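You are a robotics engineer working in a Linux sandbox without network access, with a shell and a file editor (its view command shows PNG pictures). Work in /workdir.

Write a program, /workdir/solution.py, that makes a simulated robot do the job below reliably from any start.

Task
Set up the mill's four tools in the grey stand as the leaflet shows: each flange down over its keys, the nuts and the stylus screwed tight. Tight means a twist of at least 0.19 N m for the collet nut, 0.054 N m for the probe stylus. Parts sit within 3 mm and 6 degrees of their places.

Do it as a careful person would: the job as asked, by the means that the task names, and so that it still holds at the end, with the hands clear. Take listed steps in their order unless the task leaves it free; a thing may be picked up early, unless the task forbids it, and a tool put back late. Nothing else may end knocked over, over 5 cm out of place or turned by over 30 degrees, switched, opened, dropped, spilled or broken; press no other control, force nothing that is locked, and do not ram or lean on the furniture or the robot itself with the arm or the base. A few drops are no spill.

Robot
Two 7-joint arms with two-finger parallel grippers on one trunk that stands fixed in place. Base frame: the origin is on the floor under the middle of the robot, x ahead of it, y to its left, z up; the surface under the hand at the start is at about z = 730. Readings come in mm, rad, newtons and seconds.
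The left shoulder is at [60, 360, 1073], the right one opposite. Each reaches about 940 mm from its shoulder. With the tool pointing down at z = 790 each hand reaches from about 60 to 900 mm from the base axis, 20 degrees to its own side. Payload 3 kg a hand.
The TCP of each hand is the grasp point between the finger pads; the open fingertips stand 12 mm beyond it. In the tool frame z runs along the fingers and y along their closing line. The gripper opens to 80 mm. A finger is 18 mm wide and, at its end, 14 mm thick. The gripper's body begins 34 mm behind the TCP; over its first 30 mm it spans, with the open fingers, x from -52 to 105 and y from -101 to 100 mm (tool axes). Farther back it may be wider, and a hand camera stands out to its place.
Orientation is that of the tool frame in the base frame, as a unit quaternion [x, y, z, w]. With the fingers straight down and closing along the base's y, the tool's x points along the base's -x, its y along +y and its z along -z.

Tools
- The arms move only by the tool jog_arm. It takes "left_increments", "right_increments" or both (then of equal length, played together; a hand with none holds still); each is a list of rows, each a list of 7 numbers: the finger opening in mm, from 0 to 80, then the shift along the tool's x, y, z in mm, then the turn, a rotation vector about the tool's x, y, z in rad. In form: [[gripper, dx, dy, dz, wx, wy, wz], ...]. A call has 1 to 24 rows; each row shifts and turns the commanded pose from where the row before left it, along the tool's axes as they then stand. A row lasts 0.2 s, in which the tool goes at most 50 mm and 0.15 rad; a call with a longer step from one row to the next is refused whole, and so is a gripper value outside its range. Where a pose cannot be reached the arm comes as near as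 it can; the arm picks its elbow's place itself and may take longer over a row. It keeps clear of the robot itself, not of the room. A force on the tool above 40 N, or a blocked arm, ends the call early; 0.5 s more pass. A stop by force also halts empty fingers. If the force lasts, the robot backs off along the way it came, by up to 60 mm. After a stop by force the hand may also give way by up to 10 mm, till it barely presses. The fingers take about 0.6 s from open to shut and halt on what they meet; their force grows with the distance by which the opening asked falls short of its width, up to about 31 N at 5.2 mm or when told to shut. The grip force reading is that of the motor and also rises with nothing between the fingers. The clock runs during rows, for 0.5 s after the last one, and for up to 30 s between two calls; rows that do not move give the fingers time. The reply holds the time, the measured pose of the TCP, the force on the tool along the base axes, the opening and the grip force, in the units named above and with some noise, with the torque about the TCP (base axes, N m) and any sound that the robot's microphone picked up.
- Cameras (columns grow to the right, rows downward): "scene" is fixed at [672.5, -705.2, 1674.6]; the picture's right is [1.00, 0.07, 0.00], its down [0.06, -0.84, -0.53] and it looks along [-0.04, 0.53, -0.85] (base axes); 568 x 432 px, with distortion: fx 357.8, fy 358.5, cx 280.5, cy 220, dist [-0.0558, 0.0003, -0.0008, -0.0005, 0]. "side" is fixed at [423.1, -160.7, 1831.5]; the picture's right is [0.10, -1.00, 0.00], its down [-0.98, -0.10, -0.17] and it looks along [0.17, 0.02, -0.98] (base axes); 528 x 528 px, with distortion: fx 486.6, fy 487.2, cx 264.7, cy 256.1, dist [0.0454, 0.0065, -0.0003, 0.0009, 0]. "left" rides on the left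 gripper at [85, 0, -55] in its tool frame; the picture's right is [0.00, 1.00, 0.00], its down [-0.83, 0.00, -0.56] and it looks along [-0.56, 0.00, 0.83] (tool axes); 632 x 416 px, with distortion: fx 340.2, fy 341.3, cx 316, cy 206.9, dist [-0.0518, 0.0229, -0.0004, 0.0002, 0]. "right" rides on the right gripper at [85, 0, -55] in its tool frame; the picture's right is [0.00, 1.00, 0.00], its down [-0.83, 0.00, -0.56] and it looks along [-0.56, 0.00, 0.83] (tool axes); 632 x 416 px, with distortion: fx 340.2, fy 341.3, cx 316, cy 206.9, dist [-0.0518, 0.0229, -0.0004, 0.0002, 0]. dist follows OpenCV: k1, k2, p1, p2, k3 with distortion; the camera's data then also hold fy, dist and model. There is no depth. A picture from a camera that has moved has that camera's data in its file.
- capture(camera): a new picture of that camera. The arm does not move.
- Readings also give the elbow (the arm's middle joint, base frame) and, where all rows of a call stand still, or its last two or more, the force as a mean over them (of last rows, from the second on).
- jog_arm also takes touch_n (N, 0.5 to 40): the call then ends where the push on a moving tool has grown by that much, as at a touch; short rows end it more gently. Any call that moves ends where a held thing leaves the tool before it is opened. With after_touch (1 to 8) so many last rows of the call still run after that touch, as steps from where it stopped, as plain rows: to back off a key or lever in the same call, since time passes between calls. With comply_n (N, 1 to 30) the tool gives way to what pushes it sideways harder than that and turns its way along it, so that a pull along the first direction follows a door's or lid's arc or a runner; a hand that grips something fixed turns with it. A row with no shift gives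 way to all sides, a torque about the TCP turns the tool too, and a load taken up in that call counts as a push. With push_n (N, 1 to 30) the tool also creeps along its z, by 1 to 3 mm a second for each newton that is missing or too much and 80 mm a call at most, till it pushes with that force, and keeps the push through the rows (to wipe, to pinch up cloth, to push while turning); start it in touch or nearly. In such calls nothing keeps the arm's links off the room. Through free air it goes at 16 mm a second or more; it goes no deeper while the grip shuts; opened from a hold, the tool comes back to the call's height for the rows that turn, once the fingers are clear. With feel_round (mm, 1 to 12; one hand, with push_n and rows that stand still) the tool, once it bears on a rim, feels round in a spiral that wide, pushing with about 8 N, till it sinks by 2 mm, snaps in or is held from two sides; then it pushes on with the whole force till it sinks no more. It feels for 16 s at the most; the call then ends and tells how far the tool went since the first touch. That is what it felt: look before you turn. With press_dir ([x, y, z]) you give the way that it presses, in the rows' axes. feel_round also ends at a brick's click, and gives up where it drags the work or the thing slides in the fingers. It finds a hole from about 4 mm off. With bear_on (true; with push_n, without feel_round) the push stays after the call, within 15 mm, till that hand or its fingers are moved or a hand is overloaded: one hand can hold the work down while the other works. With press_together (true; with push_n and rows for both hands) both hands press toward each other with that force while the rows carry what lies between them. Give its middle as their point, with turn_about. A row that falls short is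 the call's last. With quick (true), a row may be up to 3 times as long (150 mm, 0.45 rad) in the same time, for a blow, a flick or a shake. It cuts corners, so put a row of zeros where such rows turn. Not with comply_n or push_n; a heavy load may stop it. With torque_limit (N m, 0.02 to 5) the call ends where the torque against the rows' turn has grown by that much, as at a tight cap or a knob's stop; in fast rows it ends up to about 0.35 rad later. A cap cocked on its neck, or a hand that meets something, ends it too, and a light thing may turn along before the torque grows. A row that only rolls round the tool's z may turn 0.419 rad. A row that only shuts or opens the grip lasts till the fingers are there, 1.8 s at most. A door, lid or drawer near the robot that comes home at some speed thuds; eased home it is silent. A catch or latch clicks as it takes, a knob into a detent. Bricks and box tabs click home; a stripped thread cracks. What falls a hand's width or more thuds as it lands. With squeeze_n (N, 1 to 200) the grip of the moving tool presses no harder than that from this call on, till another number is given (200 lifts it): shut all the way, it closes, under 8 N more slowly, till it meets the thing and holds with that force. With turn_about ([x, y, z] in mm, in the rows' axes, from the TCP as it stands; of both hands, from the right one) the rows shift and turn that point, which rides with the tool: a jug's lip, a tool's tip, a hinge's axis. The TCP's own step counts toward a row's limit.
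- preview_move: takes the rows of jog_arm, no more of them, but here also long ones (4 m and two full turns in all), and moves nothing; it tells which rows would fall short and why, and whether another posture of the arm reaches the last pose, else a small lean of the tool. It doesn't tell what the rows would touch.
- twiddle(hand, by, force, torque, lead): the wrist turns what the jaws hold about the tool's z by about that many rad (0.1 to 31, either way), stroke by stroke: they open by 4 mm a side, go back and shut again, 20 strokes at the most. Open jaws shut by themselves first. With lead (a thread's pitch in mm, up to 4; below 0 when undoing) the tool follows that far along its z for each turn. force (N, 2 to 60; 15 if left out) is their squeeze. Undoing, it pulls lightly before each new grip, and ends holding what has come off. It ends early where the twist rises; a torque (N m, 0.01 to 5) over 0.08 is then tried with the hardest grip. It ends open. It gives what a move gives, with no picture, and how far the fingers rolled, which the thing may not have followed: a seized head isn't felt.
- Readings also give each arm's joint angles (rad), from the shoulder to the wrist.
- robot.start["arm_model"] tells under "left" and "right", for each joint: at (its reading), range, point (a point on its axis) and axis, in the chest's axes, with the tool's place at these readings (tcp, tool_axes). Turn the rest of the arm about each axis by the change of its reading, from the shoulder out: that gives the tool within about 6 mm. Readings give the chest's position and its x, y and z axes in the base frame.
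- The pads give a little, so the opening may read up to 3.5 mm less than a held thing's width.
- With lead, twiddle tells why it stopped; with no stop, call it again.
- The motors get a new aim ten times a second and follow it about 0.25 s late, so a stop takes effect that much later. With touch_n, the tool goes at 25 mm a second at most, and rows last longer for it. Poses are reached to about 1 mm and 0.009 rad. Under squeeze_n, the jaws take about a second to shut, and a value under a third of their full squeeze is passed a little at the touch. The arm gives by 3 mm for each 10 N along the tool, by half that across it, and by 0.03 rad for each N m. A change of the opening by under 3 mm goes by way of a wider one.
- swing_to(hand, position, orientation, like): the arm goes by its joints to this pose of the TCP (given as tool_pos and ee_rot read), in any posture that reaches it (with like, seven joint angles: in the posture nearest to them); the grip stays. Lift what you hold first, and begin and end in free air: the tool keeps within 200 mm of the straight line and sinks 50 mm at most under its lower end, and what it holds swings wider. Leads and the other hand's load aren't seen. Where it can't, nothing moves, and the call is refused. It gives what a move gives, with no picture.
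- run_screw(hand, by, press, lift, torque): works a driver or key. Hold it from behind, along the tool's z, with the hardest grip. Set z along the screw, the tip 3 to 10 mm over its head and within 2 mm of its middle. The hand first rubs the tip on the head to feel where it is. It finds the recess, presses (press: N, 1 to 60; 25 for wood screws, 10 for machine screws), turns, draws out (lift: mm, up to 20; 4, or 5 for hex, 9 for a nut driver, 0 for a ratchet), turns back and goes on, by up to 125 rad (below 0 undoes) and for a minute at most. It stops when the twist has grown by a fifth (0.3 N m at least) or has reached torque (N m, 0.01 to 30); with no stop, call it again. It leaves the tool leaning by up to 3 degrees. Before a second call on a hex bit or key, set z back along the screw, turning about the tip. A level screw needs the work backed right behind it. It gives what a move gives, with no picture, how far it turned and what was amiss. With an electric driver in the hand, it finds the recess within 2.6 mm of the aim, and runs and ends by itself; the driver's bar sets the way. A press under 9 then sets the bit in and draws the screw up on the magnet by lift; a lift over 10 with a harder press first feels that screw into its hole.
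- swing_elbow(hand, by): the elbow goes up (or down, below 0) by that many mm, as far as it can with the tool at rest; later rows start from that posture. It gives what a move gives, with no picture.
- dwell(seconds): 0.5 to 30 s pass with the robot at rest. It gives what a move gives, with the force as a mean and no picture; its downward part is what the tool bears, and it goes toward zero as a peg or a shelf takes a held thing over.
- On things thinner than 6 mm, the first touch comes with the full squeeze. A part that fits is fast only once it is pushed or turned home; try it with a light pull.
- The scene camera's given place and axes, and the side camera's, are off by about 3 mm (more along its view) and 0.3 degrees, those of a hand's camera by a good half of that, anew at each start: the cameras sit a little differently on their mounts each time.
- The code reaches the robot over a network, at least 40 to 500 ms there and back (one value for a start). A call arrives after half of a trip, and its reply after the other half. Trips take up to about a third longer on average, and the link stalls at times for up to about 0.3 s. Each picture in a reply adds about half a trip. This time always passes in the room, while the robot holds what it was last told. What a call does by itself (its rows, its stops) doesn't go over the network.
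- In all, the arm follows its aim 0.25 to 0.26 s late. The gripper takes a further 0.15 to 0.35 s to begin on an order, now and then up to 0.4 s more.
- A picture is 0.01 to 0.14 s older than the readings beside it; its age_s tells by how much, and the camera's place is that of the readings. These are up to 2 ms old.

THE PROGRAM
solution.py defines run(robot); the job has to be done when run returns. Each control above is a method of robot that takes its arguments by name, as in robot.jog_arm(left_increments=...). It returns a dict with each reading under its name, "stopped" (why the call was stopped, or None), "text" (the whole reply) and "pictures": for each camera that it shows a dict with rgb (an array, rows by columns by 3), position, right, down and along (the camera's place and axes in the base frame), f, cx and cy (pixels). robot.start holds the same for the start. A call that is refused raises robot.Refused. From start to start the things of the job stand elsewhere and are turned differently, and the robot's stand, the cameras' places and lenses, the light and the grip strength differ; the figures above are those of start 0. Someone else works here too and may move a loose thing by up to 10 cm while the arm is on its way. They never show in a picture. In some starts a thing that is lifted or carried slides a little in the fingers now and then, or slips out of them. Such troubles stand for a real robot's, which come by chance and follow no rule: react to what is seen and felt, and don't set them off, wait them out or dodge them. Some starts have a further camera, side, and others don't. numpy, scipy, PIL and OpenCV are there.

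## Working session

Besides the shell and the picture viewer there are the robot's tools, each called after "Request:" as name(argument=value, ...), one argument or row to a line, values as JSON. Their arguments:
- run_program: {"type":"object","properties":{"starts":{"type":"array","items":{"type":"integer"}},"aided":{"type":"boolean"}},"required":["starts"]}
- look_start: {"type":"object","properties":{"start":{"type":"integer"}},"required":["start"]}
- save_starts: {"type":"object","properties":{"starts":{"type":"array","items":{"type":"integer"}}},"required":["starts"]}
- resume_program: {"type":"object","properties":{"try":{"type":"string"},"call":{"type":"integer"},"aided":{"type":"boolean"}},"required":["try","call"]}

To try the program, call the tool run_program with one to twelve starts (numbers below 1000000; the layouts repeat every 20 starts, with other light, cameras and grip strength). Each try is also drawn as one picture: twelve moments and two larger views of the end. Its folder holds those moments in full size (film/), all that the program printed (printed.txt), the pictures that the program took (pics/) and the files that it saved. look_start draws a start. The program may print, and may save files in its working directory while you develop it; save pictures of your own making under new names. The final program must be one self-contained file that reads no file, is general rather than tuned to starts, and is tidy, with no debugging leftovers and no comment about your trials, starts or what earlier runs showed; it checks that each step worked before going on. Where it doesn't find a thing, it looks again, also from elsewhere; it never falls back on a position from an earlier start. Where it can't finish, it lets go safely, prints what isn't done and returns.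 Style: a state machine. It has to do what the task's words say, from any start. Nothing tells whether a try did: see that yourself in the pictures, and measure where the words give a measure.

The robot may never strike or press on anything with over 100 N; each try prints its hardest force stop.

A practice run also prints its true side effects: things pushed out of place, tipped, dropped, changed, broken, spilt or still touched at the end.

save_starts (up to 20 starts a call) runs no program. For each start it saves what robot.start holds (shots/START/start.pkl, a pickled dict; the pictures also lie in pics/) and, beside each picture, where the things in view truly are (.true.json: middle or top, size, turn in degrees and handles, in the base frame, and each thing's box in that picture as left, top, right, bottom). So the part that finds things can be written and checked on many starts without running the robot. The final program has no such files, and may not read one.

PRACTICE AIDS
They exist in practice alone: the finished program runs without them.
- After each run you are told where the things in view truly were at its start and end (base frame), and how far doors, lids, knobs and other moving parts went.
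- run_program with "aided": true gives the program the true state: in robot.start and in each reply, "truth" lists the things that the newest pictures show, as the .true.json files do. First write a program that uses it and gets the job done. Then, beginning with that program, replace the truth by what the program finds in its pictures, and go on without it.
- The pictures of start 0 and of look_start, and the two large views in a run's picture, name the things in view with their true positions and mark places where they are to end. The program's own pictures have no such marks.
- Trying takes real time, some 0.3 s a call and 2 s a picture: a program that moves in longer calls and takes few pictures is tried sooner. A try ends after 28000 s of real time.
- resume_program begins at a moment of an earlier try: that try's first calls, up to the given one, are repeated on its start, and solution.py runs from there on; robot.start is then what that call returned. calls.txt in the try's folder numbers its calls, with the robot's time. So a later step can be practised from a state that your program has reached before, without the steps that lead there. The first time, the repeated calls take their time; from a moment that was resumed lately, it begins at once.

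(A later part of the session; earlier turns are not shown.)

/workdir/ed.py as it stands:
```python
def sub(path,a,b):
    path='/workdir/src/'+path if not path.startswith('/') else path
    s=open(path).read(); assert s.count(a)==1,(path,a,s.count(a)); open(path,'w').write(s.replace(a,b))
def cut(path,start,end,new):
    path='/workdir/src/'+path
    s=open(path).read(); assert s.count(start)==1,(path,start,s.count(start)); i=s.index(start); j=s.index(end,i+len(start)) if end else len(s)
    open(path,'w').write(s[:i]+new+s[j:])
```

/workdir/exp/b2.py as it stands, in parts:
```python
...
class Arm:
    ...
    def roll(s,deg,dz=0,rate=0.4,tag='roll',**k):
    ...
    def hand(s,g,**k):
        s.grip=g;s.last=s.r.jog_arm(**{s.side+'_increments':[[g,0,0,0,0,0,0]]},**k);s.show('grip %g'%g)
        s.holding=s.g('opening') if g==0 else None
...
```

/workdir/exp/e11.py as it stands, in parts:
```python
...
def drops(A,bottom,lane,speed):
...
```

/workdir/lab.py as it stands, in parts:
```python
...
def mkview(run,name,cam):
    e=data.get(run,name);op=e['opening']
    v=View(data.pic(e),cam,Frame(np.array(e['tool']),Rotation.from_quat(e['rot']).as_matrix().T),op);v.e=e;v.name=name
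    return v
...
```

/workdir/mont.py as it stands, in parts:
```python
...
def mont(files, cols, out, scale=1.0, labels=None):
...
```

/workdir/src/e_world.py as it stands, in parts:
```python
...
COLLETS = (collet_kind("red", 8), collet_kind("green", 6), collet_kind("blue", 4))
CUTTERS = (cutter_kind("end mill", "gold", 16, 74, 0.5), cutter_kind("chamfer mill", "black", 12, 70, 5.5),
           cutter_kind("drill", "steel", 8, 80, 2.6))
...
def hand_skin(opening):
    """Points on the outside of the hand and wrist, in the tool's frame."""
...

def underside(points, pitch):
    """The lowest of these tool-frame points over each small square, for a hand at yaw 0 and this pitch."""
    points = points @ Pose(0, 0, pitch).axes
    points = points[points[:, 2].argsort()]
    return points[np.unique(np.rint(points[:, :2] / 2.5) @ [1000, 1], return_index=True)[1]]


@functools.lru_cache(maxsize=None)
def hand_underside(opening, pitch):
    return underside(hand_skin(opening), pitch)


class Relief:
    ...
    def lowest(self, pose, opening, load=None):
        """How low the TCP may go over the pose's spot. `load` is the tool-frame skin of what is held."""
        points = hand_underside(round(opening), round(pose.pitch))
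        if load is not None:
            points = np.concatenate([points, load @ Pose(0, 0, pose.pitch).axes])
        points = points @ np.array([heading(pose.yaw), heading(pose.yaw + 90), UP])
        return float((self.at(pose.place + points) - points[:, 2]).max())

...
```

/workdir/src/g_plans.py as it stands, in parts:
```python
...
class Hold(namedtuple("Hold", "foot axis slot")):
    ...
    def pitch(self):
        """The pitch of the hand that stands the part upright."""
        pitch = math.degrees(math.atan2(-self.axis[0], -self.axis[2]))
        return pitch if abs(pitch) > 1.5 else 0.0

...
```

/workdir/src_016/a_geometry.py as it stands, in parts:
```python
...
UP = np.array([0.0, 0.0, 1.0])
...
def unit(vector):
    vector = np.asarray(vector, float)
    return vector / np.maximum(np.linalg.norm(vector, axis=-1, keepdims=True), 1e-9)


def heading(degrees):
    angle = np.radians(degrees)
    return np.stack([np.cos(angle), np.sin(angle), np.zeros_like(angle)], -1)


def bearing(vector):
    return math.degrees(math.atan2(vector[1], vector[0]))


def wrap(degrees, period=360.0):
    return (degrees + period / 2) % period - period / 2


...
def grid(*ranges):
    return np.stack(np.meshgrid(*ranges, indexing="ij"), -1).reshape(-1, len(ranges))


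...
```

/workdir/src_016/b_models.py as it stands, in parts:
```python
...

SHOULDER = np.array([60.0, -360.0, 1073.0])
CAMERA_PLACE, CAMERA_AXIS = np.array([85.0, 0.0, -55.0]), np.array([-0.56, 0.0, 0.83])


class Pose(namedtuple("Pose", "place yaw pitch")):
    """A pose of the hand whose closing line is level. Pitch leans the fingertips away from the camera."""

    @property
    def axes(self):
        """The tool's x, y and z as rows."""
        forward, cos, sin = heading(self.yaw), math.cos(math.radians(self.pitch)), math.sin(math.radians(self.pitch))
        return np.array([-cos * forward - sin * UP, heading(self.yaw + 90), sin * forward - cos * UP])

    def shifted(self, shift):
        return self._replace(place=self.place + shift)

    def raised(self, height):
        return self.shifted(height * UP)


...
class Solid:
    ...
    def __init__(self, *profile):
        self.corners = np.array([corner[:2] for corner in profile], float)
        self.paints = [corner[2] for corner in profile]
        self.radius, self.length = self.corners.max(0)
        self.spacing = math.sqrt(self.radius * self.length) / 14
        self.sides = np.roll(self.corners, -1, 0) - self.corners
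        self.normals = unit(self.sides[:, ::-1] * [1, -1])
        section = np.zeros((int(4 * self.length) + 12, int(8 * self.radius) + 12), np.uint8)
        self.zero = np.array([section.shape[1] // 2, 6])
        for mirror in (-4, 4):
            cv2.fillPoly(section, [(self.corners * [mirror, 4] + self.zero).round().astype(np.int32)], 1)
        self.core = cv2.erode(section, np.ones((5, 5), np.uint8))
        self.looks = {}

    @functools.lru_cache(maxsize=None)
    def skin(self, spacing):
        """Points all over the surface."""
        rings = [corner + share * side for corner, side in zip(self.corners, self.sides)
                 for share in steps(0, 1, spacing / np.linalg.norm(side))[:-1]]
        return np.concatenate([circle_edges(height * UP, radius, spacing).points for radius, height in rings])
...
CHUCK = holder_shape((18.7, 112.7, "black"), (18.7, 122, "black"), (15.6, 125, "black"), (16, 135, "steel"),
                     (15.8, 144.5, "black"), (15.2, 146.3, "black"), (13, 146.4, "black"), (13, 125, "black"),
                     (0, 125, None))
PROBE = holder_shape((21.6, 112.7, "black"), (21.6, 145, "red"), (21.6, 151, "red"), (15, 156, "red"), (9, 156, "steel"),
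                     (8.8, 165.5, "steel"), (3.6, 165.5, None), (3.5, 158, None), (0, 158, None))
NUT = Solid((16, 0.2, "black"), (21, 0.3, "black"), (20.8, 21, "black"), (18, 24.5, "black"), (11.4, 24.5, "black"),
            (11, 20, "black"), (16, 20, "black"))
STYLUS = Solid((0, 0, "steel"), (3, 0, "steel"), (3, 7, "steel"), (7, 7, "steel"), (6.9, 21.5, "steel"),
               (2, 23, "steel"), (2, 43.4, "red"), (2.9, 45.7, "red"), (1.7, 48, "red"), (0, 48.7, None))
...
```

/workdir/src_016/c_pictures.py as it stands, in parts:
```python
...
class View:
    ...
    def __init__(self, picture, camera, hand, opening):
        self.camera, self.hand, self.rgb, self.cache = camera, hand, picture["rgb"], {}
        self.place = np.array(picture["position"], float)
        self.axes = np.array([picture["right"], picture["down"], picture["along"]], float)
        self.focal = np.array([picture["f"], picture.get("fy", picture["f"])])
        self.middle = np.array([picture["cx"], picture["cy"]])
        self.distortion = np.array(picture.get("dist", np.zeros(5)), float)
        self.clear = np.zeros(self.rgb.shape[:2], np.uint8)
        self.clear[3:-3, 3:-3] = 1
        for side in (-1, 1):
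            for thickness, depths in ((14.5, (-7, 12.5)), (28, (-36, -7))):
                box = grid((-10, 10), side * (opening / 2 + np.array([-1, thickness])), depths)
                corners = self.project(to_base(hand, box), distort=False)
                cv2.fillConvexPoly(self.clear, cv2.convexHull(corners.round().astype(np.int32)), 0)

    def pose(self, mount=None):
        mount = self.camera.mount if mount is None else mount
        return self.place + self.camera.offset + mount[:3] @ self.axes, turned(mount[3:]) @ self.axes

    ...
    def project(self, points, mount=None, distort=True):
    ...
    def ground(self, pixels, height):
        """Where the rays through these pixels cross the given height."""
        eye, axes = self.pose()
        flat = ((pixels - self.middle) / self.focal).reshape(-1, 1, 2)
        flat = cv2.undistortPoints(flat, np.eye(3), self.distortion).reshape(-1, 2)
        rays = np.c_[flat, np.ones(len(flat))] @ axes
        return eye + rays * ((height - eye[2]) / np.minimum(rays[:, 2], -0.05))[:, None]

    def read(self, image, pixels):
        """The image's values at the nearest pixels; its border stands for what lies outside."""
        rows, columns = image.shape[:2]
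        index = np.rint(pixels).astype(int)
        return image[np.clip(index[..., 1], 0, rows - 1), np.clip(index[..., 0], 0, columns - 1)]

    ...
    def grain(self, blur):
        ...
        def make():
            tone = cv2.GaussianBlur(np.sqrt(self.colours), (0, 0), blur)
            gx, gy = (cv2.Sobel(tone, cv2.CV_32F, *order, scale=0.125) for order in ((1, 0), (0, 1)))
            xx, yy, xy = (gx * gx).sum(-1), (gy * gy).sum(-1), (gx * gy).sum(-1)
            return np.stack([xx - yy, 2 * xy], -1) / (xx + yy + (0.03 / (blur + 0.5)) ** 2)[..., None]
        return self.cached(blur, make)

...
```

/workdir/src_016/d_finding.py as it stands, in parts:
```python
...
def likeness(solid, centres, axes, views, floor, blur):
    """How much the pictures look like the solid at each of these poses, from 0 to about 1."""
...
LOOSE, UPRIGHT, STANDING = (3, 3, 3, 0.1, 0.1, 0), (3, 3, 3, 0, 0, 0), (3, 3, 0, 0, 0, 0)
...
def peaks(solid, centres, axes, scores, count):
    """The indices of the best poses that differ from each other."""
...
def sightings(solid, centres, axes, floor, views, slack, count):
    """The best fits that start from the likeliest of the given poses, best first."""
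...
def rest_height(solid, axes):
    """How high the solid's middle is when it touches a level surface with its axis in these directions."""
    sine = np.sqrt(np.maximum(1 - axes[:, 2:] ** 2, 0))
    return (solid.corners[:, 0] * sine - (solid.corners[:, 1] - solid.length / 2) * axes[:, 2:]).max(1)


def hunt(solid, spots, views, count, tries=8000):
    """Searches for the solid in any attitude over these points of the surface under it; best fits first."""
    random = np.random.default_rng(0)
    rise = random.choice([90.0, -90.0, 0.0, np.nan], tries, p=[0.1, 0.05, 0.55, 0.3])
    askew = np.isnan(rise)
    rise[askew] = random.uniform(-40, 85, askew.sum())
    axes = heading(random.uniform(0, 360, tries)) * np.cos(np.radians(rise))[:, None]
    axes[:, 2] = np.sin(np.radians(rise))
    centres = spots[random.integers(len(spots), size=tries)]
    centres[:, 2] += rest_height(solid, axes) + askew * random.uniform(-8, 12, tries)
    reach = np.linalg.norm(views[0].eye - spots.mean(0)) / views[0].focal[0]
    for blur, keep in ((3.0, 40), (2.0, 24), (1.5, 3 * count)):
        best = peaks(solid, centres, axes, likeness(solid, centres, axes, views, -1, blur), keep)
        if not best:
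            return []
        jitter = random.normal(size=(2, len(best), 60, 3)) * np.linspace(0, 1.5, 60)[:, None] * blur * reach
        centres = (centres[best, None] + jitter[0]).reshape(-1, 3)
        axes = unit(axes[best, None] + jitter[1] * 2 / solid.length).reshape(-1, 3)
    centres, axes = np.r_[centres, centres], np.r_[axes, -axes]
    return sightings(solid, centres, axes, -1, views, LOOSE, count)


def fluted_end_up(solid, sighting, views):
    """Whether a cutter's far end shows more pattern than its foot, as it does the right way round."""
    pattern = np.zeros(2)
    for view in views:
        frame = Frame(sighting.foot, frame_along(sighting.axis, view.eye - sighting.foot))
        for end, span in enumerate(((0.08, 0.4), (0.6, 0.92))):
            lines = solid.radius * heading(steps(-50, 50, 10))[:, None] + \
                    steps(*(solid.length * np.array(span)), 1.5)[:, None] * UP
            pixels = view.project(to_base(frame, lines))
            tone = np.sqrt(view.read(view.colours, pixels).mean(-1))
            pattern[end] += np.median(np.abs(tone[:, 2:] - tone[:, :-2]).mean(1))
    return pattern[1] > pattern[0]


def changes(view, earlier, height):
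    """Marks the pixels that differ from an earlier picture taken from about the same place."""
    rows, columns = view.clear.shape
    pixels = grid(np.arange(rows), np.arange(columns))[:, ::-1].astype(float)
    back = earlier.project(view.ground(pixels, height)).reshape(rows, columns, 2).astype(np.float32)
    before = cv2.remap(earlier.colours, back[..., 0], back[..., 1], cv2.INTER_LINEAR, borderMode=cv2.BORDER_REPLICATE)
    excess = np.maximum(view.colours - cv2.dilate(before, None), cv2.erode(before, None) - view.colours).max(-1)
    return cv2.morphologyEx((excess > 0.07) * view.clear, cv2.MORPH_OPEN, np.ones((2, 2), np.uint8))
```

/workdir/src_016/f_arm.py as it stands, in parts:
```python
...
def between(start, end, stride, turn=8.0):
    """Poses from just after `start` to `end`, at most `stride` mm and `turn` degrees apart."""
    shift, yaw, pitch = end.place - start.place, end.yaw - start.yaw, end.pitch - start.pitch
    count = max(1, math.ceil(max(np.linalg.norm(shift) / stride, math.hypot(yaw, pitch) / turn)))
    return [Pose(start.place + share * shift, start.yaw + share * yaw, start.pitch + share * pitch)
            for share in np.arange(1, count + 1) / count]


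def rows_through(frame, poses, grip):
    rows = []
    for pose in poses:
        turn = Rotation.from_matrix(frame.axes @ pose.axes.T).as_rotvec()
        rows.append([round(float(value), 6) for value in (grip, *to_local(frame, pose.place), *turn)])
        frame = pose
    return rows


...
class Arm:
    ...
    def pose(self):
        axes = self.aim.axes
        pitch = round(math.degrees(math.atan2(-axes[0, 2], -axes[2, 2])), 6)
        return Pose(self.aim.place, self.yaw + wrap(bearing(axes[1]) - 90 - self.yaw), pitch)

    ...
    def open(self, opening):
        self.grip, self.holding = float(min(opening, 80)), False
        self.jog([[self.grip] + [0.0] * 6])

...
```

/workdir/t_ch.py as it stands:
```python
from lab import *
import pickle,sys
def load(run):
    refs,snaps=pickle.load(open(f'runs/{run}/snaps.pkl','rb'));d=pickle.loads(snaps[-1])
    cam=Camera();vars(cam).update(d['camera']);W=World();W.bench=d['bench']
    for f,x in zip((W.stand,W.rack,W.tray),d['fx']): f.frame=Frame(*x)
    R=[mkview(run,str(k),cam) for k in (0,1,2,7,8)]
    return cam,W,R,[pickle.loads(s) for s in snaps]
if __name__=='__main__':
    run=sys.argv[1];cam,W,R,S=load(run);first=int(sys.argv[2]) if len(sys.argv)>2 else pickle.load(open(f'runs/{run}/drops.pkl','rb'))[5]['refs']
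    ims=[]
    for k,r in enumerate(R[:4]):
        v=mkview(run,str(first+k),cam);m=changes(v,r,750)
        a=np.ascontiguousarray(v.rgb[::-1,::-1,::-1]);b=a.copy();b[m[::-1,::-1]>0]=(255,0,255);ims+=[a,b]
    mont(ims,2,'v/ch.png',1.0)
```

```bash
cd /workdir && python - <<'E'
from ed import *
# geometry: roll
cut('a_geometry.py','class Pose(','    def shifted(','''class Pose(namedtuple("Pose", "place yaw pitch roll", defaults=[0.0])):
    """A pose of the hand. Pitch leans the fingertips away from the camera; roll tips the closing line."""

    @property
    def axes(self):
        """The tool's x, y and z as rows."""
        (cos_pitch, sin_pitch, _), (cos_roll, sin_roll, _) = heading([self.pitch, self.roll])
        forward, side = heading([self.yaw, self.yaw + 90])
        up = cos_roll * UP - sin_roll * side
        return np.array([-cos_pitch * forward - sin_pitch * up, cos_roll * side + sin_roll * UP,
                         sin_pitch * forward - cos_pitch * up])

''')
sub('a_geometry.py','SHOULDER = np.array([60.0, -360.0, 1073.0])\n','SHOULDER, REACH = np.array([60.0, -360.0, 1073.0]), 795.0\n')
sub('a_geometry.py','class Pose(','''def in_reach(points, spare=0.0):
    """Whether the right hand, pointing down, gets to these points near the bench."""
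    return np.linalg.norm((points - SHOULDER)[..., :2], axis=-1) < REACH - spare


class Pose(''')
sub('e_world.py','''def underside(points, pitch):
    """The lowest of these tool-frame points over each small square, for a hand at yaw 0 and this pitch."""
    points = points @ Pose(0, 0, pitch).axes
    points = points[points[:, 2].argsort()]
    return points[np.unique(np.rint(points[:, :2] / 2.5) @ [1000, 1], return_index=True)[1]]


@functools.lru_cache(maxsize=None)
def hand_underside(opening, pitch):
    return underside(hand_skin(opening), pitch)
''','''@functools.lru_cache(maxsize=2000)
def hand_underside(opening, pitch, roll):
    """The hand's lowest point over each small square, counted from the TCP, at yaw 0."""
    points = hand_skin(opening) @ Pose(0, 0, pitch, roll).axes
    points = points[points[:, 2].argsort()]
    return points[np.unique(np.rint(points[:, :2] / 2.5) @ [1000, 1], return_index=True)[1]]
''')
sub('e_world.py','round(pose.pitch))','round(pose.pitch), round(pose.roll))')
sub('e_world.py','load @ Pose(0, 0, pose.pitch).axes','load @ pose._replace(yaw=0.0).axes')
cut('f_arm.py','    shift, yaw, pitch = end','def rows_through','''    shift, angles = end.place - start.place, np.subtract(end[1:], start[1:])
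    turning = math.hypot(abs(angles[0]) + abs(angles[2]), angles[1])
    count = max(1, math.ceil(max(np.linalg.norm(shift) / stride, turning / turn)))
    return [Pose(start.place + share * shift, *(start[1:] + share * angles)) for share in np.arange(1, count + 1) / count]


''')
sub('f_arm.py','''        pitch = round(math.degrees(math.atan2(-axes[0, 2], -axes[2, 2])), 6)
        return Pose(self.aim.place, self.yaw + wrap(bearing(axes[1]) - 90 - self.yaw), pitch)''','''        pitch, roll = np.degrees([math.atan2(-axes[0, 2], -axes[2, 2]), math.asin(axes[1, 2])]).round(6)
        return Pose(self.aim.place, self.yaw + wrap(bearing(axes[1]) - 90 - self.yaw), pitch, roll)''')
# resting attitudes
sub('b_models.py','''        self.looks = {}
''','''        self.looks = {}
        hull = cv2.convexHull(np.r_[self.corners, self.corners * [-1, 1]].astype(np.float32))[:, 0]
        faces = (np.roll(hull, -1, 0) - hull).astype(float)
        faces = faces[np.linalg.norm(faces, axis=1) > 0.1 * self.length]
        # For each face that it can rest on: the upward part of its axis then, and the face's size.
        self.rests, self.rest_sizes = unit(faces)[:, 0], np.linalg.norm(faces, axis=1)
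''')
sub('c_pictures.py','''        self.clear = np.zeros(self.rgb.shape[:2], np.uint8)
''','''        self.heeded = np.ones(self.rgb.shape[:2], np.float32)
        self.clear = np.zeros(self.rgb.shape[:2], np.uint8)
''')
sub('c_pictures.py','''            return np.stack([xx - yy, 2 * xy], -1) / (xx + yy + (0.03 / (blur + 0.5)) ** 2)[..., None]
''','''            heeded = cv2.dilate(self.heeded, np.ones((2 * round(blur) + 1,) * 2, np.uint8))
            return np.stack([xx - yy, 2 * xy], -1) * (heeded / (xx + yy + (0.03 / (blur + 0.5)) ** 2))[..., None]
''')
cut('d_finding.py','def hunt(','def fluted_end_up','''def hunt(solid, spots, views, count, tries):
    """Searches for the solid in any attitude over these points of the surface under it; best fits first."""
    random = np.random.default_rng(0)
    askew = random.random(tries) < 0.25
    rises = np.where(askew, random.uniform(-0.7, 1, tries),
                     random.choice(solid.rests, tries, p=solid.rest_sizes / solid.rest_sizes.sum()))[:, None]
    axes = heading(random.uniform(0, 360, tries)) * np.sqrt(1 - rises ** 2) + rises * UP
    centres = spots[random.integers(len(spots), size=tries)]
    centres[:, 2] += rest_height(solid, axes) + askew * random.uniform(-8, 12, tries)
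    pixel = min(np.linalg.norm(view.eye - spots.mean(0)) / view.focal[0] for view in views)
    for blur, keep in ((3.0, 40), (2.0, 24), (1.5, 3 * count)):
        best = peaks(solid, centres, axes, likeness(solid, centres, axes, views, -1, blur), keep)
        if not best:
            return []
        jitter = random.normal(size=(2, len(best), 60, 3)) * np.linspace(0, 1.5, 60)[:, None] * blur * pixel
        centres = (centres[best, None] + jitter[0]).reshape(-1, 3)
        axes = unit(axes[best, None] + jitter[1] * 2 / solid.length).reshape(-1, 3)
    centres, axes = np.r_[centres, centres], np.r_[axes, -axes]
    return sightings(solid, centres, axes, -1, views, LOOSE, count)


''')
cut('d_finding.py','def changes(',None,'''def new_edges(view, earlier, height):
    """Marks the edges that an earlier picture from about the same place does not have. Shadows are too soft to count."""
    rows, columns = view.clear.shape
    pixels = grid(np.arange(rows), np.arange(columns))[:, ::-1].astype(float)
    back = earlier.project(view.ground(pixels, height)).reshape(rows, columns, 2).astype(np.float32)
    now = np.sqrt(view.colours)
    before = cv2.remap(np.sqrt(earlier.colours), back[..., 0], back[..., 1], cv2.INTER_LINEAR, None, cv2.BORDER_REPLICATE)
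    before *= np.median(now / (before + 1e-3), (0, 1))
    excess = now - np.clip(now, cv2.erode(before, None), cv2.dilate(before, None))
    sharp, changed = (cv2.morphologyEx(image, cv2.MORPH_GRADIENT, None).max(-1) for image in (now, excess))
    usable = cv2.erode(view.clear * earlier.read(earlier.clear, back), np.ones((7, 7), np.uint8))
    return ((sharp > 0.06) & (cv2.dilate(changed, None) > 0.07)) * usable
''')
E
cat > t_ch2.py <<'E'
from t_ch import *
run=sys.argv[1];cam,W,R,S=load(run);first=int(sys.argv[2]) if len(sys.argv)>2 else pickle.load(open(f'runs/{run}/drops.pkl','rb'))[5]['refs']
ims=[]
for k,r in enumerate(R[:4]):
    v=mkview(run,str(first+k),cam);m=new_edges(v,r,760)
    b=np.ascontiguousarray(v.rgb[::-1,::-1,::-1]);b[m[::-1,::-1]>0]=(255,0,255);ims+=[b]
mont(ims,2,'v/ch.png',1.0)
for s in(CHUCK,PROBE,NUT,STYLUS,COLLETS[0].solid,CUTTERS[1].solid): print(np.degrees(np.arccos(s.rests)),s.rest_sizes)
E
python t_ch2.py 019_start8
```

```text
Traceback (most recent call last):
  File "<stdin>", line 3, in <module>
  File "/workdir/ed.py", line 6, in cut
    s=open(path).read(); assert s.count(start)==1,(path,start,s.count(start)); i=s.index(start); j=s.index(end,i+len(start)) if end else len(s)
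                                ^^^^^^^^^^^^^^^^^
AssertionError: ('/workdir/src/a_geometry.py', 'class Pose(', 0)
Traceback (most recent call last):
  File "/workdir/t_ch2.py", line 5, in <module>
    v=mkview(run,str(first+k),cam);m=new_edges(v,r,760)
                                     ^^^^^^^^^
NameError: name 'new_edges' is not defined. Did you mean: 'line_edges'?
```

View /workdir/v/ch.png

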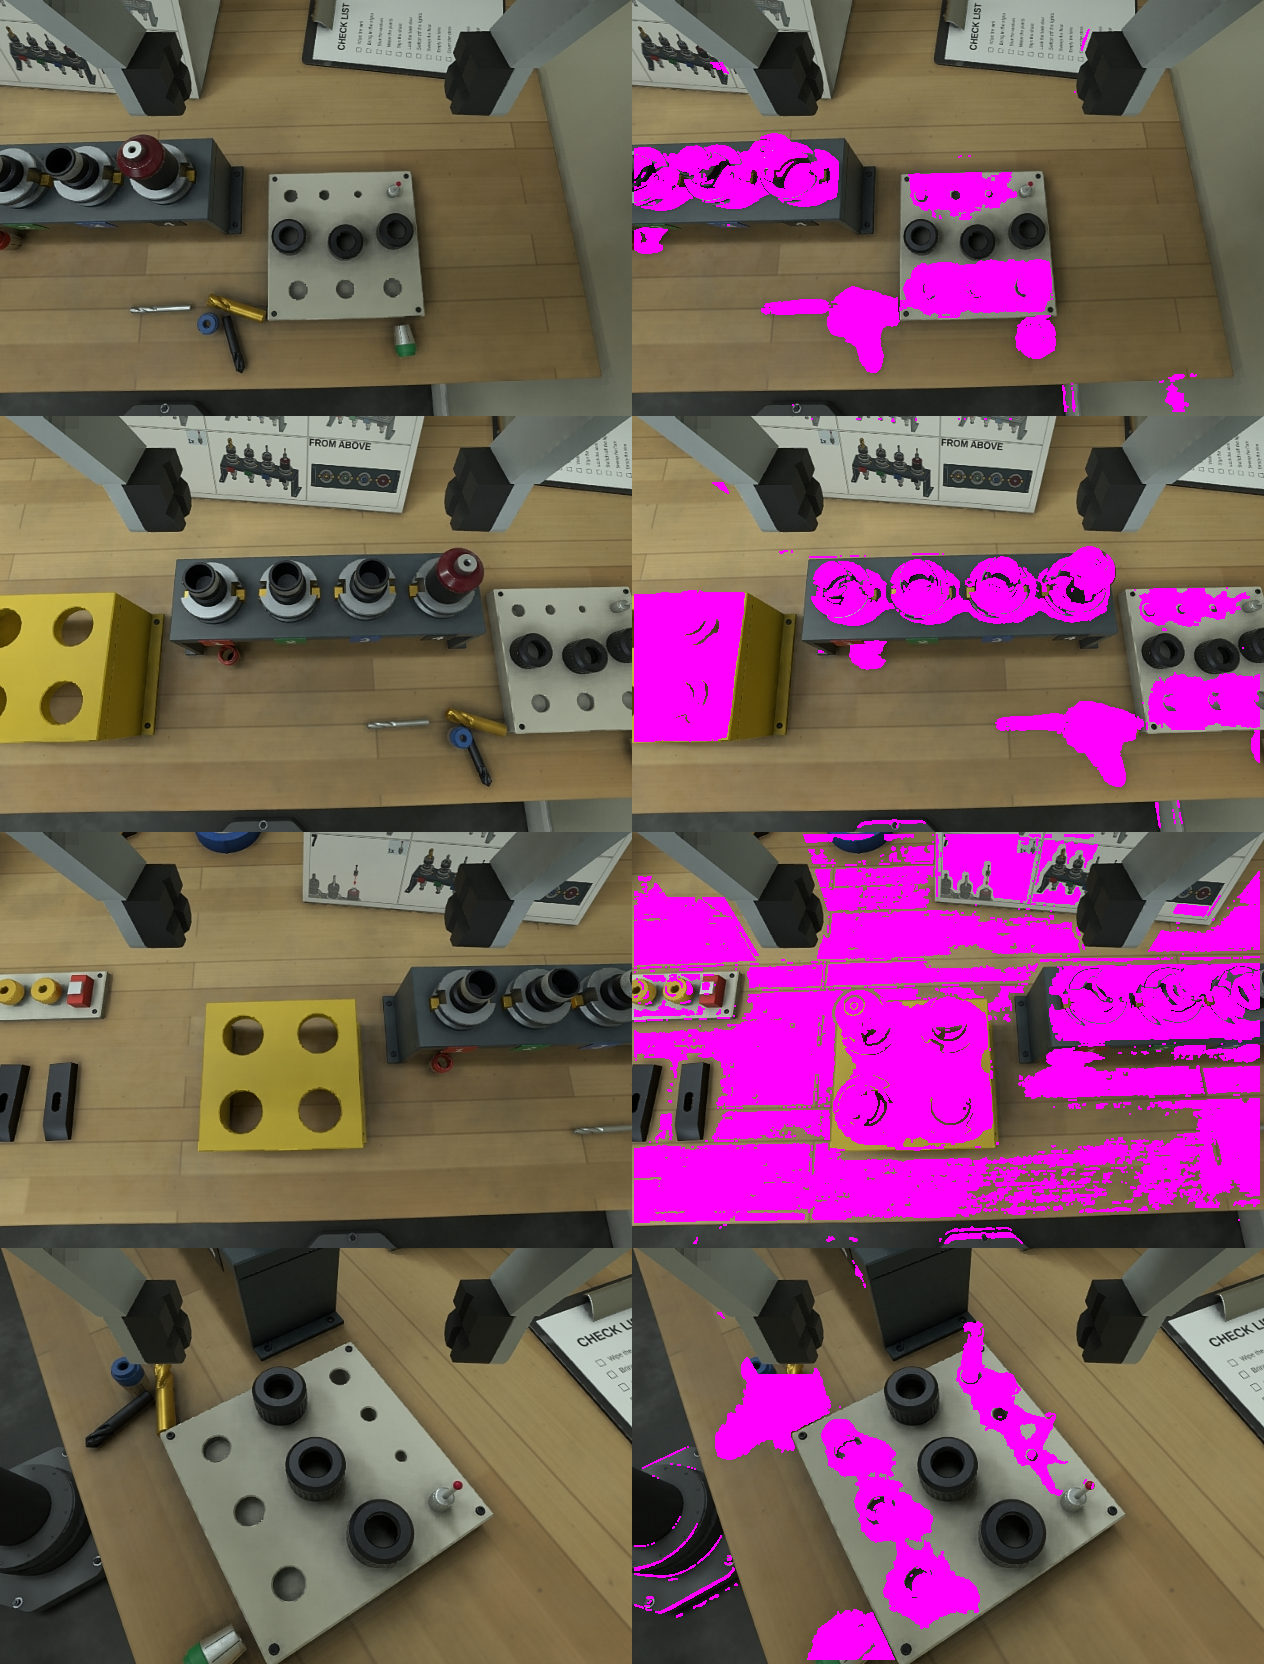

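```bash
cd /workdir && ls && wc -l src/* && cat src/0_doc.txt src/a_geometry.py src/b_models.py
```

```text
brief.sh
build.py
cams.pkl
data.py
debug.py
ed.py
exp
geo.py
held.py
lab.py
mock.py
mont.py
pics
runs
shots
show.sh
solution.py
src
src_016
start0
t_b.py
t_cal.py
t_ch.py
t_ch2.py
t_col.py
t_find.py
t_free.py
t_hunt.py
t_ov.py
t_prof.py
t_rect.py
t_room.py
t_sec.py
t_stand.py
t_stand2.py
t_stand3.py
v
    5 src/0_doc.txt
   89 src/a_geometry.py
  199 src/b_models.py
  189 src/c_pictures.py
  177 src/d_finding.py
  228 src/e_world.py
  147 src/f_arm.py
  162 src/g_plans.py
  448 src/h_job.py
 1644 total
"""Sets up the mill's four tools in the stand, in the leaflet's order.

The right hand does the work and its camera finds everything, by fitting the shapes of the fixtures and parts to
the edges in its pictures. Lengths are in mm and angles in degrees.
"""
import functools
import itertools
import math
from collections import namedtuple
from typing import NamedTuple

import cv2
import numpy as np
from scipy import ndimage
from scipy.spatial.transform import Rotation

UP = np.array([0.0, 0.0, 1.0])


# ---------------------------------------------------------------- geometry

def unit(vector):
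    vector = np.asarray(vector, float)
    return vector / np.maximum(np.linalg.norm(vector, axis=-1, keepdims=True), 1e-9)


def heading(degrees):
    angle = np.radians(degrees)
    return np.stack([np.cos(angle), np.sin(angle), np.zeros_like(angle)], -1)


def bearing(vector):
    return math.degrees(math.atan2(vector[1], vector[0]))


def wrap(degrees, period=360.0):
    return (degrees + period / 2) % period - period / 2


def tilt(axis):
    return math.degrees(math.acos(np.clip(axis[2], -1, 1)))


def turned(rotvec):
    return cv2.Rodrigues(np.asarray(rotvec, float))[0]


def frame_along(axis, towards):
    """Rows x, y, z of the frame with z along the axis and x on the side of `towards`."""
    side = unit(np.cross(axis, np.asarray(towards) + [1e-4, 2e-4, 0.0]))
    return np.stack([np.cross(side, axis), side, np.broadcast_to(axis, side.shape)], -2)


def steps(low, high, spacing):
    return np.linspace(low, high, max(2, math.ceil(abs(high - low) / spacing) + 1))


def grid(*ranges):
    return np.stack(np.meshgrid(*ranges, indexing="ij"), -1).reshape(-1, len(ranges))


def ramp(value, zero, one):
    return np.clip((value - zero) / (one - zero), 0.0, 1.0)


Frame = namedtuple("Frame", "place axes")


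def to_base(frame, points):
    return frame.place + points @ frame.axes


def to_local(frame, points):
    return (points - frame.place) @ frame.axes.T


Edges = namedtuple("Edges", "points tangents weights")


def join_edges(pieces):
    return Edges(*(np.concatenate(column) for column in zip(*pieces)))


def line_edges(start, end, spacing, weight=1.0):
    start, end = np.asarray(start, float), np.asarray(end, float)
    count = max(1, round(np.linalg.norm(end - start) / spacing))
    share = (np.arange(count)[:, None] + 0.5) / count
    return Edges(start + share * (end - start), np.tile(unit(end - start), (count, 1)), np.full(count, weight))


def circle_edges(centre, radius, spacing):
    count = max(8, round(2 * math.pi * radius / spacing))
    angles = (np.arange(count) + 0.5) * 360.0 / count
    return Edges(centre + radius * heading(angles), heading(angles + 90), np.ones(count))


# ---------------------------------------------------------------- the hand

SHOULDER = np.array([60.0, -360.0, 1073.0])
CAMERA_PLACE, CAMERA_AXIS = np.array([85.0, 0.0, -55.0]), np.array([-0.56, 0.0, 0.83])


class Pose(namedtuple("Pose", "place yaw pitch")):
    """A pose of the hand whose closing line is level. Pitch leans the fingertips away from the camera."""

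    @property
    def axes(self):
        """The tool's x, y and z as rows."""
        forward, cos, sin = heading(self.yaw), math.cos(math.radians(self.pitch)), math.sin(math.radians(self.pitch))
        return np.array([-cos * forward - sin * UP, heading(self.yaw + 90), sin * forward - cos * UP])

    def shifted(self, shift):
        return self._replace(place=self.place + shift)

    def raised(self, height):
        return self.shifted(height * UP)


# ---------------------------------------------------------------- the parts' shapes

class Solid:
    """A turned shape: corners (radius, height, paint of the next face), from the foot up the outside."""

    def __init__(self, *profile):
        self.corners = np.array([corner[:2] for corner in profile], float)
        self.paints = [corner[2] for corner in profile]
        self.radius, self.length = self.corners.max(0)
        self.spacing = math.sqrt(self.radius * self.length) / 14
        self.sides = np.roll(self.corners, -1, 0) - self.corners
        self.normals = unit(self.sides[:, ::-1] * [1, -1])
        section = np.zeros((int(4 * self.length) + 12, int(8 * self.radius) + 12), np.uint8)
        self.zero = np.array([section.shape[1] // 2, 6])
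        for mirror in (-4, 4):
            cv2.fillPoly(section, [(self.corners * [mirror, 4] + self.zero).round().astype(np.int32)], 1)
        self.core = cv2.erode(section, np.ones((5, 5), np.uint8))
        self.looks = {}

    @functools.lru_cache(maxsize=None)
    def skin(self, spacing):
        """Points all over the surface."""
        rings = [corner + share * side for corner, side in zip(self.corners, self.sides)
                 for share in steps(0, 1, spacing / np.linalg.norm(side))[:-1]]
        return np.concatenate([circle_edges(height * UP, radius, spacing).points for radius, height in rings])

    def seen(self, points, eye):
        """Which points are not hidden by the solid itself."""
        way = points[:, None] + unit(eye - points)[:, None] * np.geomspace(1, 1.5 * self.length, 48)[:, None]
        column = np.minimum(4 * np.hypot(way[..., 0], way[..., 1]) + self.zero[0], self.core.shape[1] - 1)
        row = np.clip(4 * way[..., 2] + self.zero[1], 0, self.core.shape[0] - 1)
        return ~self.core[row.astype(int), column.astype(int)].any(1)

    def facing(self, face, points, eye):
        outward = unit(points * [1, 1, 0])
        return ((self.normals[face, 0] * outward + self.normals[face, 1] * UP) * unit(eye - points)).sum(1)

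    def outline(self, eye, floor=-1.0, spacing=None):
        """The edges seen from `eye`, given in the solid's frame, that lie above the height `floor`."""
        spacing, pieces = spacing or self.spacing, []
        away, side = math.hypot(*eye[:2]), bearing(eye)
        for k, (radius, height) in enumerate(self.corners):
            if radius > 0:
                rim = circle_edges(height * UP, radius, spacing)
                fronts = [self.facing(face, rim.points, eye) > 0 for face in (k - 1, k)]
                sharp = self.normals[k - 1] @ self.normals[k] < 0.8
                inner = 0.8 if self.paints[k - 1] != self.paints[k] else 0.3 * sharp
                weights = np.where(fronts[0] != fronts[1], 1.0, inner * fronts[0])
                pieces.append(rim._replace(weights=weights))
            outward, upward = self.normals[k]
            cosine = (radius - upward * (eye[2] - height) / outward) / max(away, 1e-6) if outward > 0.05 else 2
            if abs(cosine) < 1 and np.linalg.norm(self.sides[k]) > 0.7 * spacing:
                for sign in (-1, 1):
                    span = np.array([heading(side + sign * math.degrees(math.acos(cosine))), UP])
                    pieces.append(line_edges(self.corners[k] @ span, (self.corners[k] + self.sides[k]) @ span, spacing))
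        edges = join_edges(pieces)
        weights = edges.weights * np.linalg.norm(np.cross(edges.tangents, unit(eye - edges.points)), axis=1)
        keep = (weights > 0.05) & (edges.points[:, 2] > floor)
        keep[keep] = self.seen(edges.points[keep], eye)
        return Edges(edges.points[keep], edges.tangents[keep], weights[keep])

    def patches(self, eye, floor):
        """Points on the faces seen from `eye`, by paint, with the area that each stands for."""
        found = {}
        for k, paint in enumerate(self.paints):
            count = math.ceil(np.linalg.norm(self.sides[k]) / (2 * self.spacing))
            for share in (np.arange(count) + 0.5) / count if paint else ():
                radius, height = self.corners[k] + share * self.sides[k]
                points = circle_edges(height * UP, radius, 2 * self.spacing).points
                area = self.facing(k, points, eye) * radius * np.linalg.norm(self.sides[k]) / count / len(points)
                keep = (area > 0) & (height > floor) & self.seen(points, eye)
                found.setdefault(paint, []).append(np.c_[points[keep], area[keep]])
        return {paint: np.concatenate(rows) for paint, rows in found.items() if sum(map(len, rows))}

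    def look(self, slant, floor):
        """A thinned outline and paint samples, for an eye `slant` degrees off the axis on the x side."""
        if (slant, floor) not in self.looks:
            eye = self.length / 2 * UP + 250 * np.array([math.sin(math.radians(slant)), 0, math.cos(math.radians(slant))])
            edges = self.outline(eye, floor)
            chosen = thinned(edges.weights, 64)
            patches = {paint: (rows[thinned(rows[:, 3], 16), :3], rows[:, 3].sum() ** 0.3)
                       for paint, rows in self.patches(eye, floor).items()}
            self.looks[slant, floor] = edges.points[chosen], edges.tangents[chosen], patches
        return self.looks[slant, floor]


def thinned(weights, count):
    total = np.cumsum(weights)
    return np.searchsorted(total, (np.arange(count) + 0.5) / count * total[-1]) if len(total) else []


def holder_shape(*nose):
    return Solid((0, 0, "steel"), (7.5, 0, "steel"), (7.5, 6, "steel"), (5, 8, "steel"), (5, 16, "steel"),
                 (11, 17, "steel"), (12.7, 22, "steel"), (22.2, 89, "steel"), (31.2, 89, "steel"), (31.4, 96, "steel"),
                 (27, 99, "steel"), (27, 102, "steel"), (31.3, 104.6, "steel"), (30.8, 112.6, "steel"), *nose)


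def collet_shape(paint, bore):
    return Solid((bore, 0, "steel"), (9.2, 0, "steel"), (12.2, 21.4, paint), (12.3, 30.3, paint), (10.5, 30.5, paint),
                 (10.3, 34.5, paint), (bore + 0.4, 34.5, None))


def cutter_shape(paint, radius, length, point):
    return Solid((0, 0, paint), (radius, 0, paint), (radius, 0.5 * length, paint),
                 (radius - 0.4, length - point, paint), (0, length, None))


CHUCK = holder_shape((18.7, 112.7, "black"), (18.7, 122, "black"), (15.6, 125, "black"), (16, 135, "steel"),
                     (15.8, 144.5, "black"), (15.2, 146.3, "black"), (13, 146.4, "black"), (13, 125, "black"),
                     (0, 125, None))
PROBE = holder_shape((21.6, 112.7, "black"), (21.6, 145, "red"), (21.6, 151, "red"), (15, 156, "red"), (9, 156, "steel"),
                     (8.8, 165.5, "steel"), (3.6, 165.5, None), (3.5, 158, None), (0, 158, None))
NUT = Solid((16, 0.2, "black"), (21, 0.3, "black"), (20.8, 21, "black"), (18, 24.5, "black"), (11.4, 24.5, "black"),
            (11, 20, "black"), (16, 20, "black"))
STYLUS = Solid((0, 0, "steel"), (3, 0, "steel"), (3, 7, "steel"), (7, 7, "steel"), (6.9, 21.5, "steel"),
               (2, 23, "steel"), (2, 43.4, "red"), (2.9, 45.7, "red"), (1.7, 48, "red"), (0, 48.7, None))


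# ---------------------------------------------------------------- the fixtures

class Fixture:
    """A flat-topped thing bolted to the bench. Its frame lies in the middle of its top, x along its length."""

    def __init__(self, paint, half_length, half_width, height):
        self.paint, self.half, self.height = paint, np.array([half_length, half_width]), height
        self.frame = None

    def corners(self, extra=(0, 0)):
        return to_base(self.frame, np.c_[(self.half + extra) * [[1, 1], [1, -1], [-1, -1], [-1, 1]], np.zeros(4)])

    def covers(self, points):
        return (np.abs(to_local(self.frame, points)[..., :2]) < self.half).all(-1)

    def outline(self, view, frame):
        eye, pieces = to_local(frame, view.eye), []
        for k in (0, 1):
            for sign in (-1, 1):
                middle, along = sign * (self.half[k] - 0.2) * np.eye(3)[k], (self.half[1 - k] - 10) * np.eye(3)[1 - k]
                pieces.append(line_edges(middle - along - UP, middle + along - UP, 6,
                                         float(sign * eye[k] < self.half[k] - 18)))
        return join_edges(pieces)


class Stand(Fixture):
    POCKETS = np.array([-123.0, -41.0, 41.0, 123.0])[:, None] * [1, 0, 0]
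    KEYS = np.concatenate([POCKETS + [-28.5, 0, 7], POCKETS + [28.5, 0, 7]])
    LABELS = ("red", "green", "blue")

    def __init__(self):
        super().__init__("slate", 172, 48, 94)

    def pocket(self, number):
        return to_base(self.frame, self.POCKETS[number])

    def outline(self, view, frame):
        eye, pieces = to_local(frame, view.eye), [super().outline(view, frame)]
        for pocket in self.POCKETS[1:3]:
            rim = circle_edges(pocket - UP, 22.7, 4)
            outward = unit(rim.points - pocket)
            pieces.append(rim._replace(weights=1.0 * (outward @ unit(eye - pocket) > 0.15) * (abs(outward[:, 1]) > 0.55)))
        for key in self.KEYS:
            for k, half in enumerate((4.5, 6.0)):
                for sign in (-1, 1):
                    middle, along = key + sign * half * np.eye(3)[k], 3.5 * np.eye(3)[1 - k]
                    pieces.append(line_edges(middle - along, middle + along, 3.5, float(sign * (eye - key)[k] < 0)))
        return join_edges(pieces)

    def face(self, views):
        """Turns the frame so that the pockets count as their coloured labels do, with y pointing to the back."""
        def labels_shown(frame):
            return max(np.mean([view.paint(paint, to_base(frame, pocket + patch))
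                                for paint, pocket in zip(self.LABELS, self.POCKETS)]) for view in views)

        patch = grid(steps(-10, 10, 4), [-49.0], steps(-18, -6, 4))
        self.frame = max(self.frame, Frame(self.frame.place, self.frame.axes * [[-1], [-1], [1]]), key=labels_shown)
```

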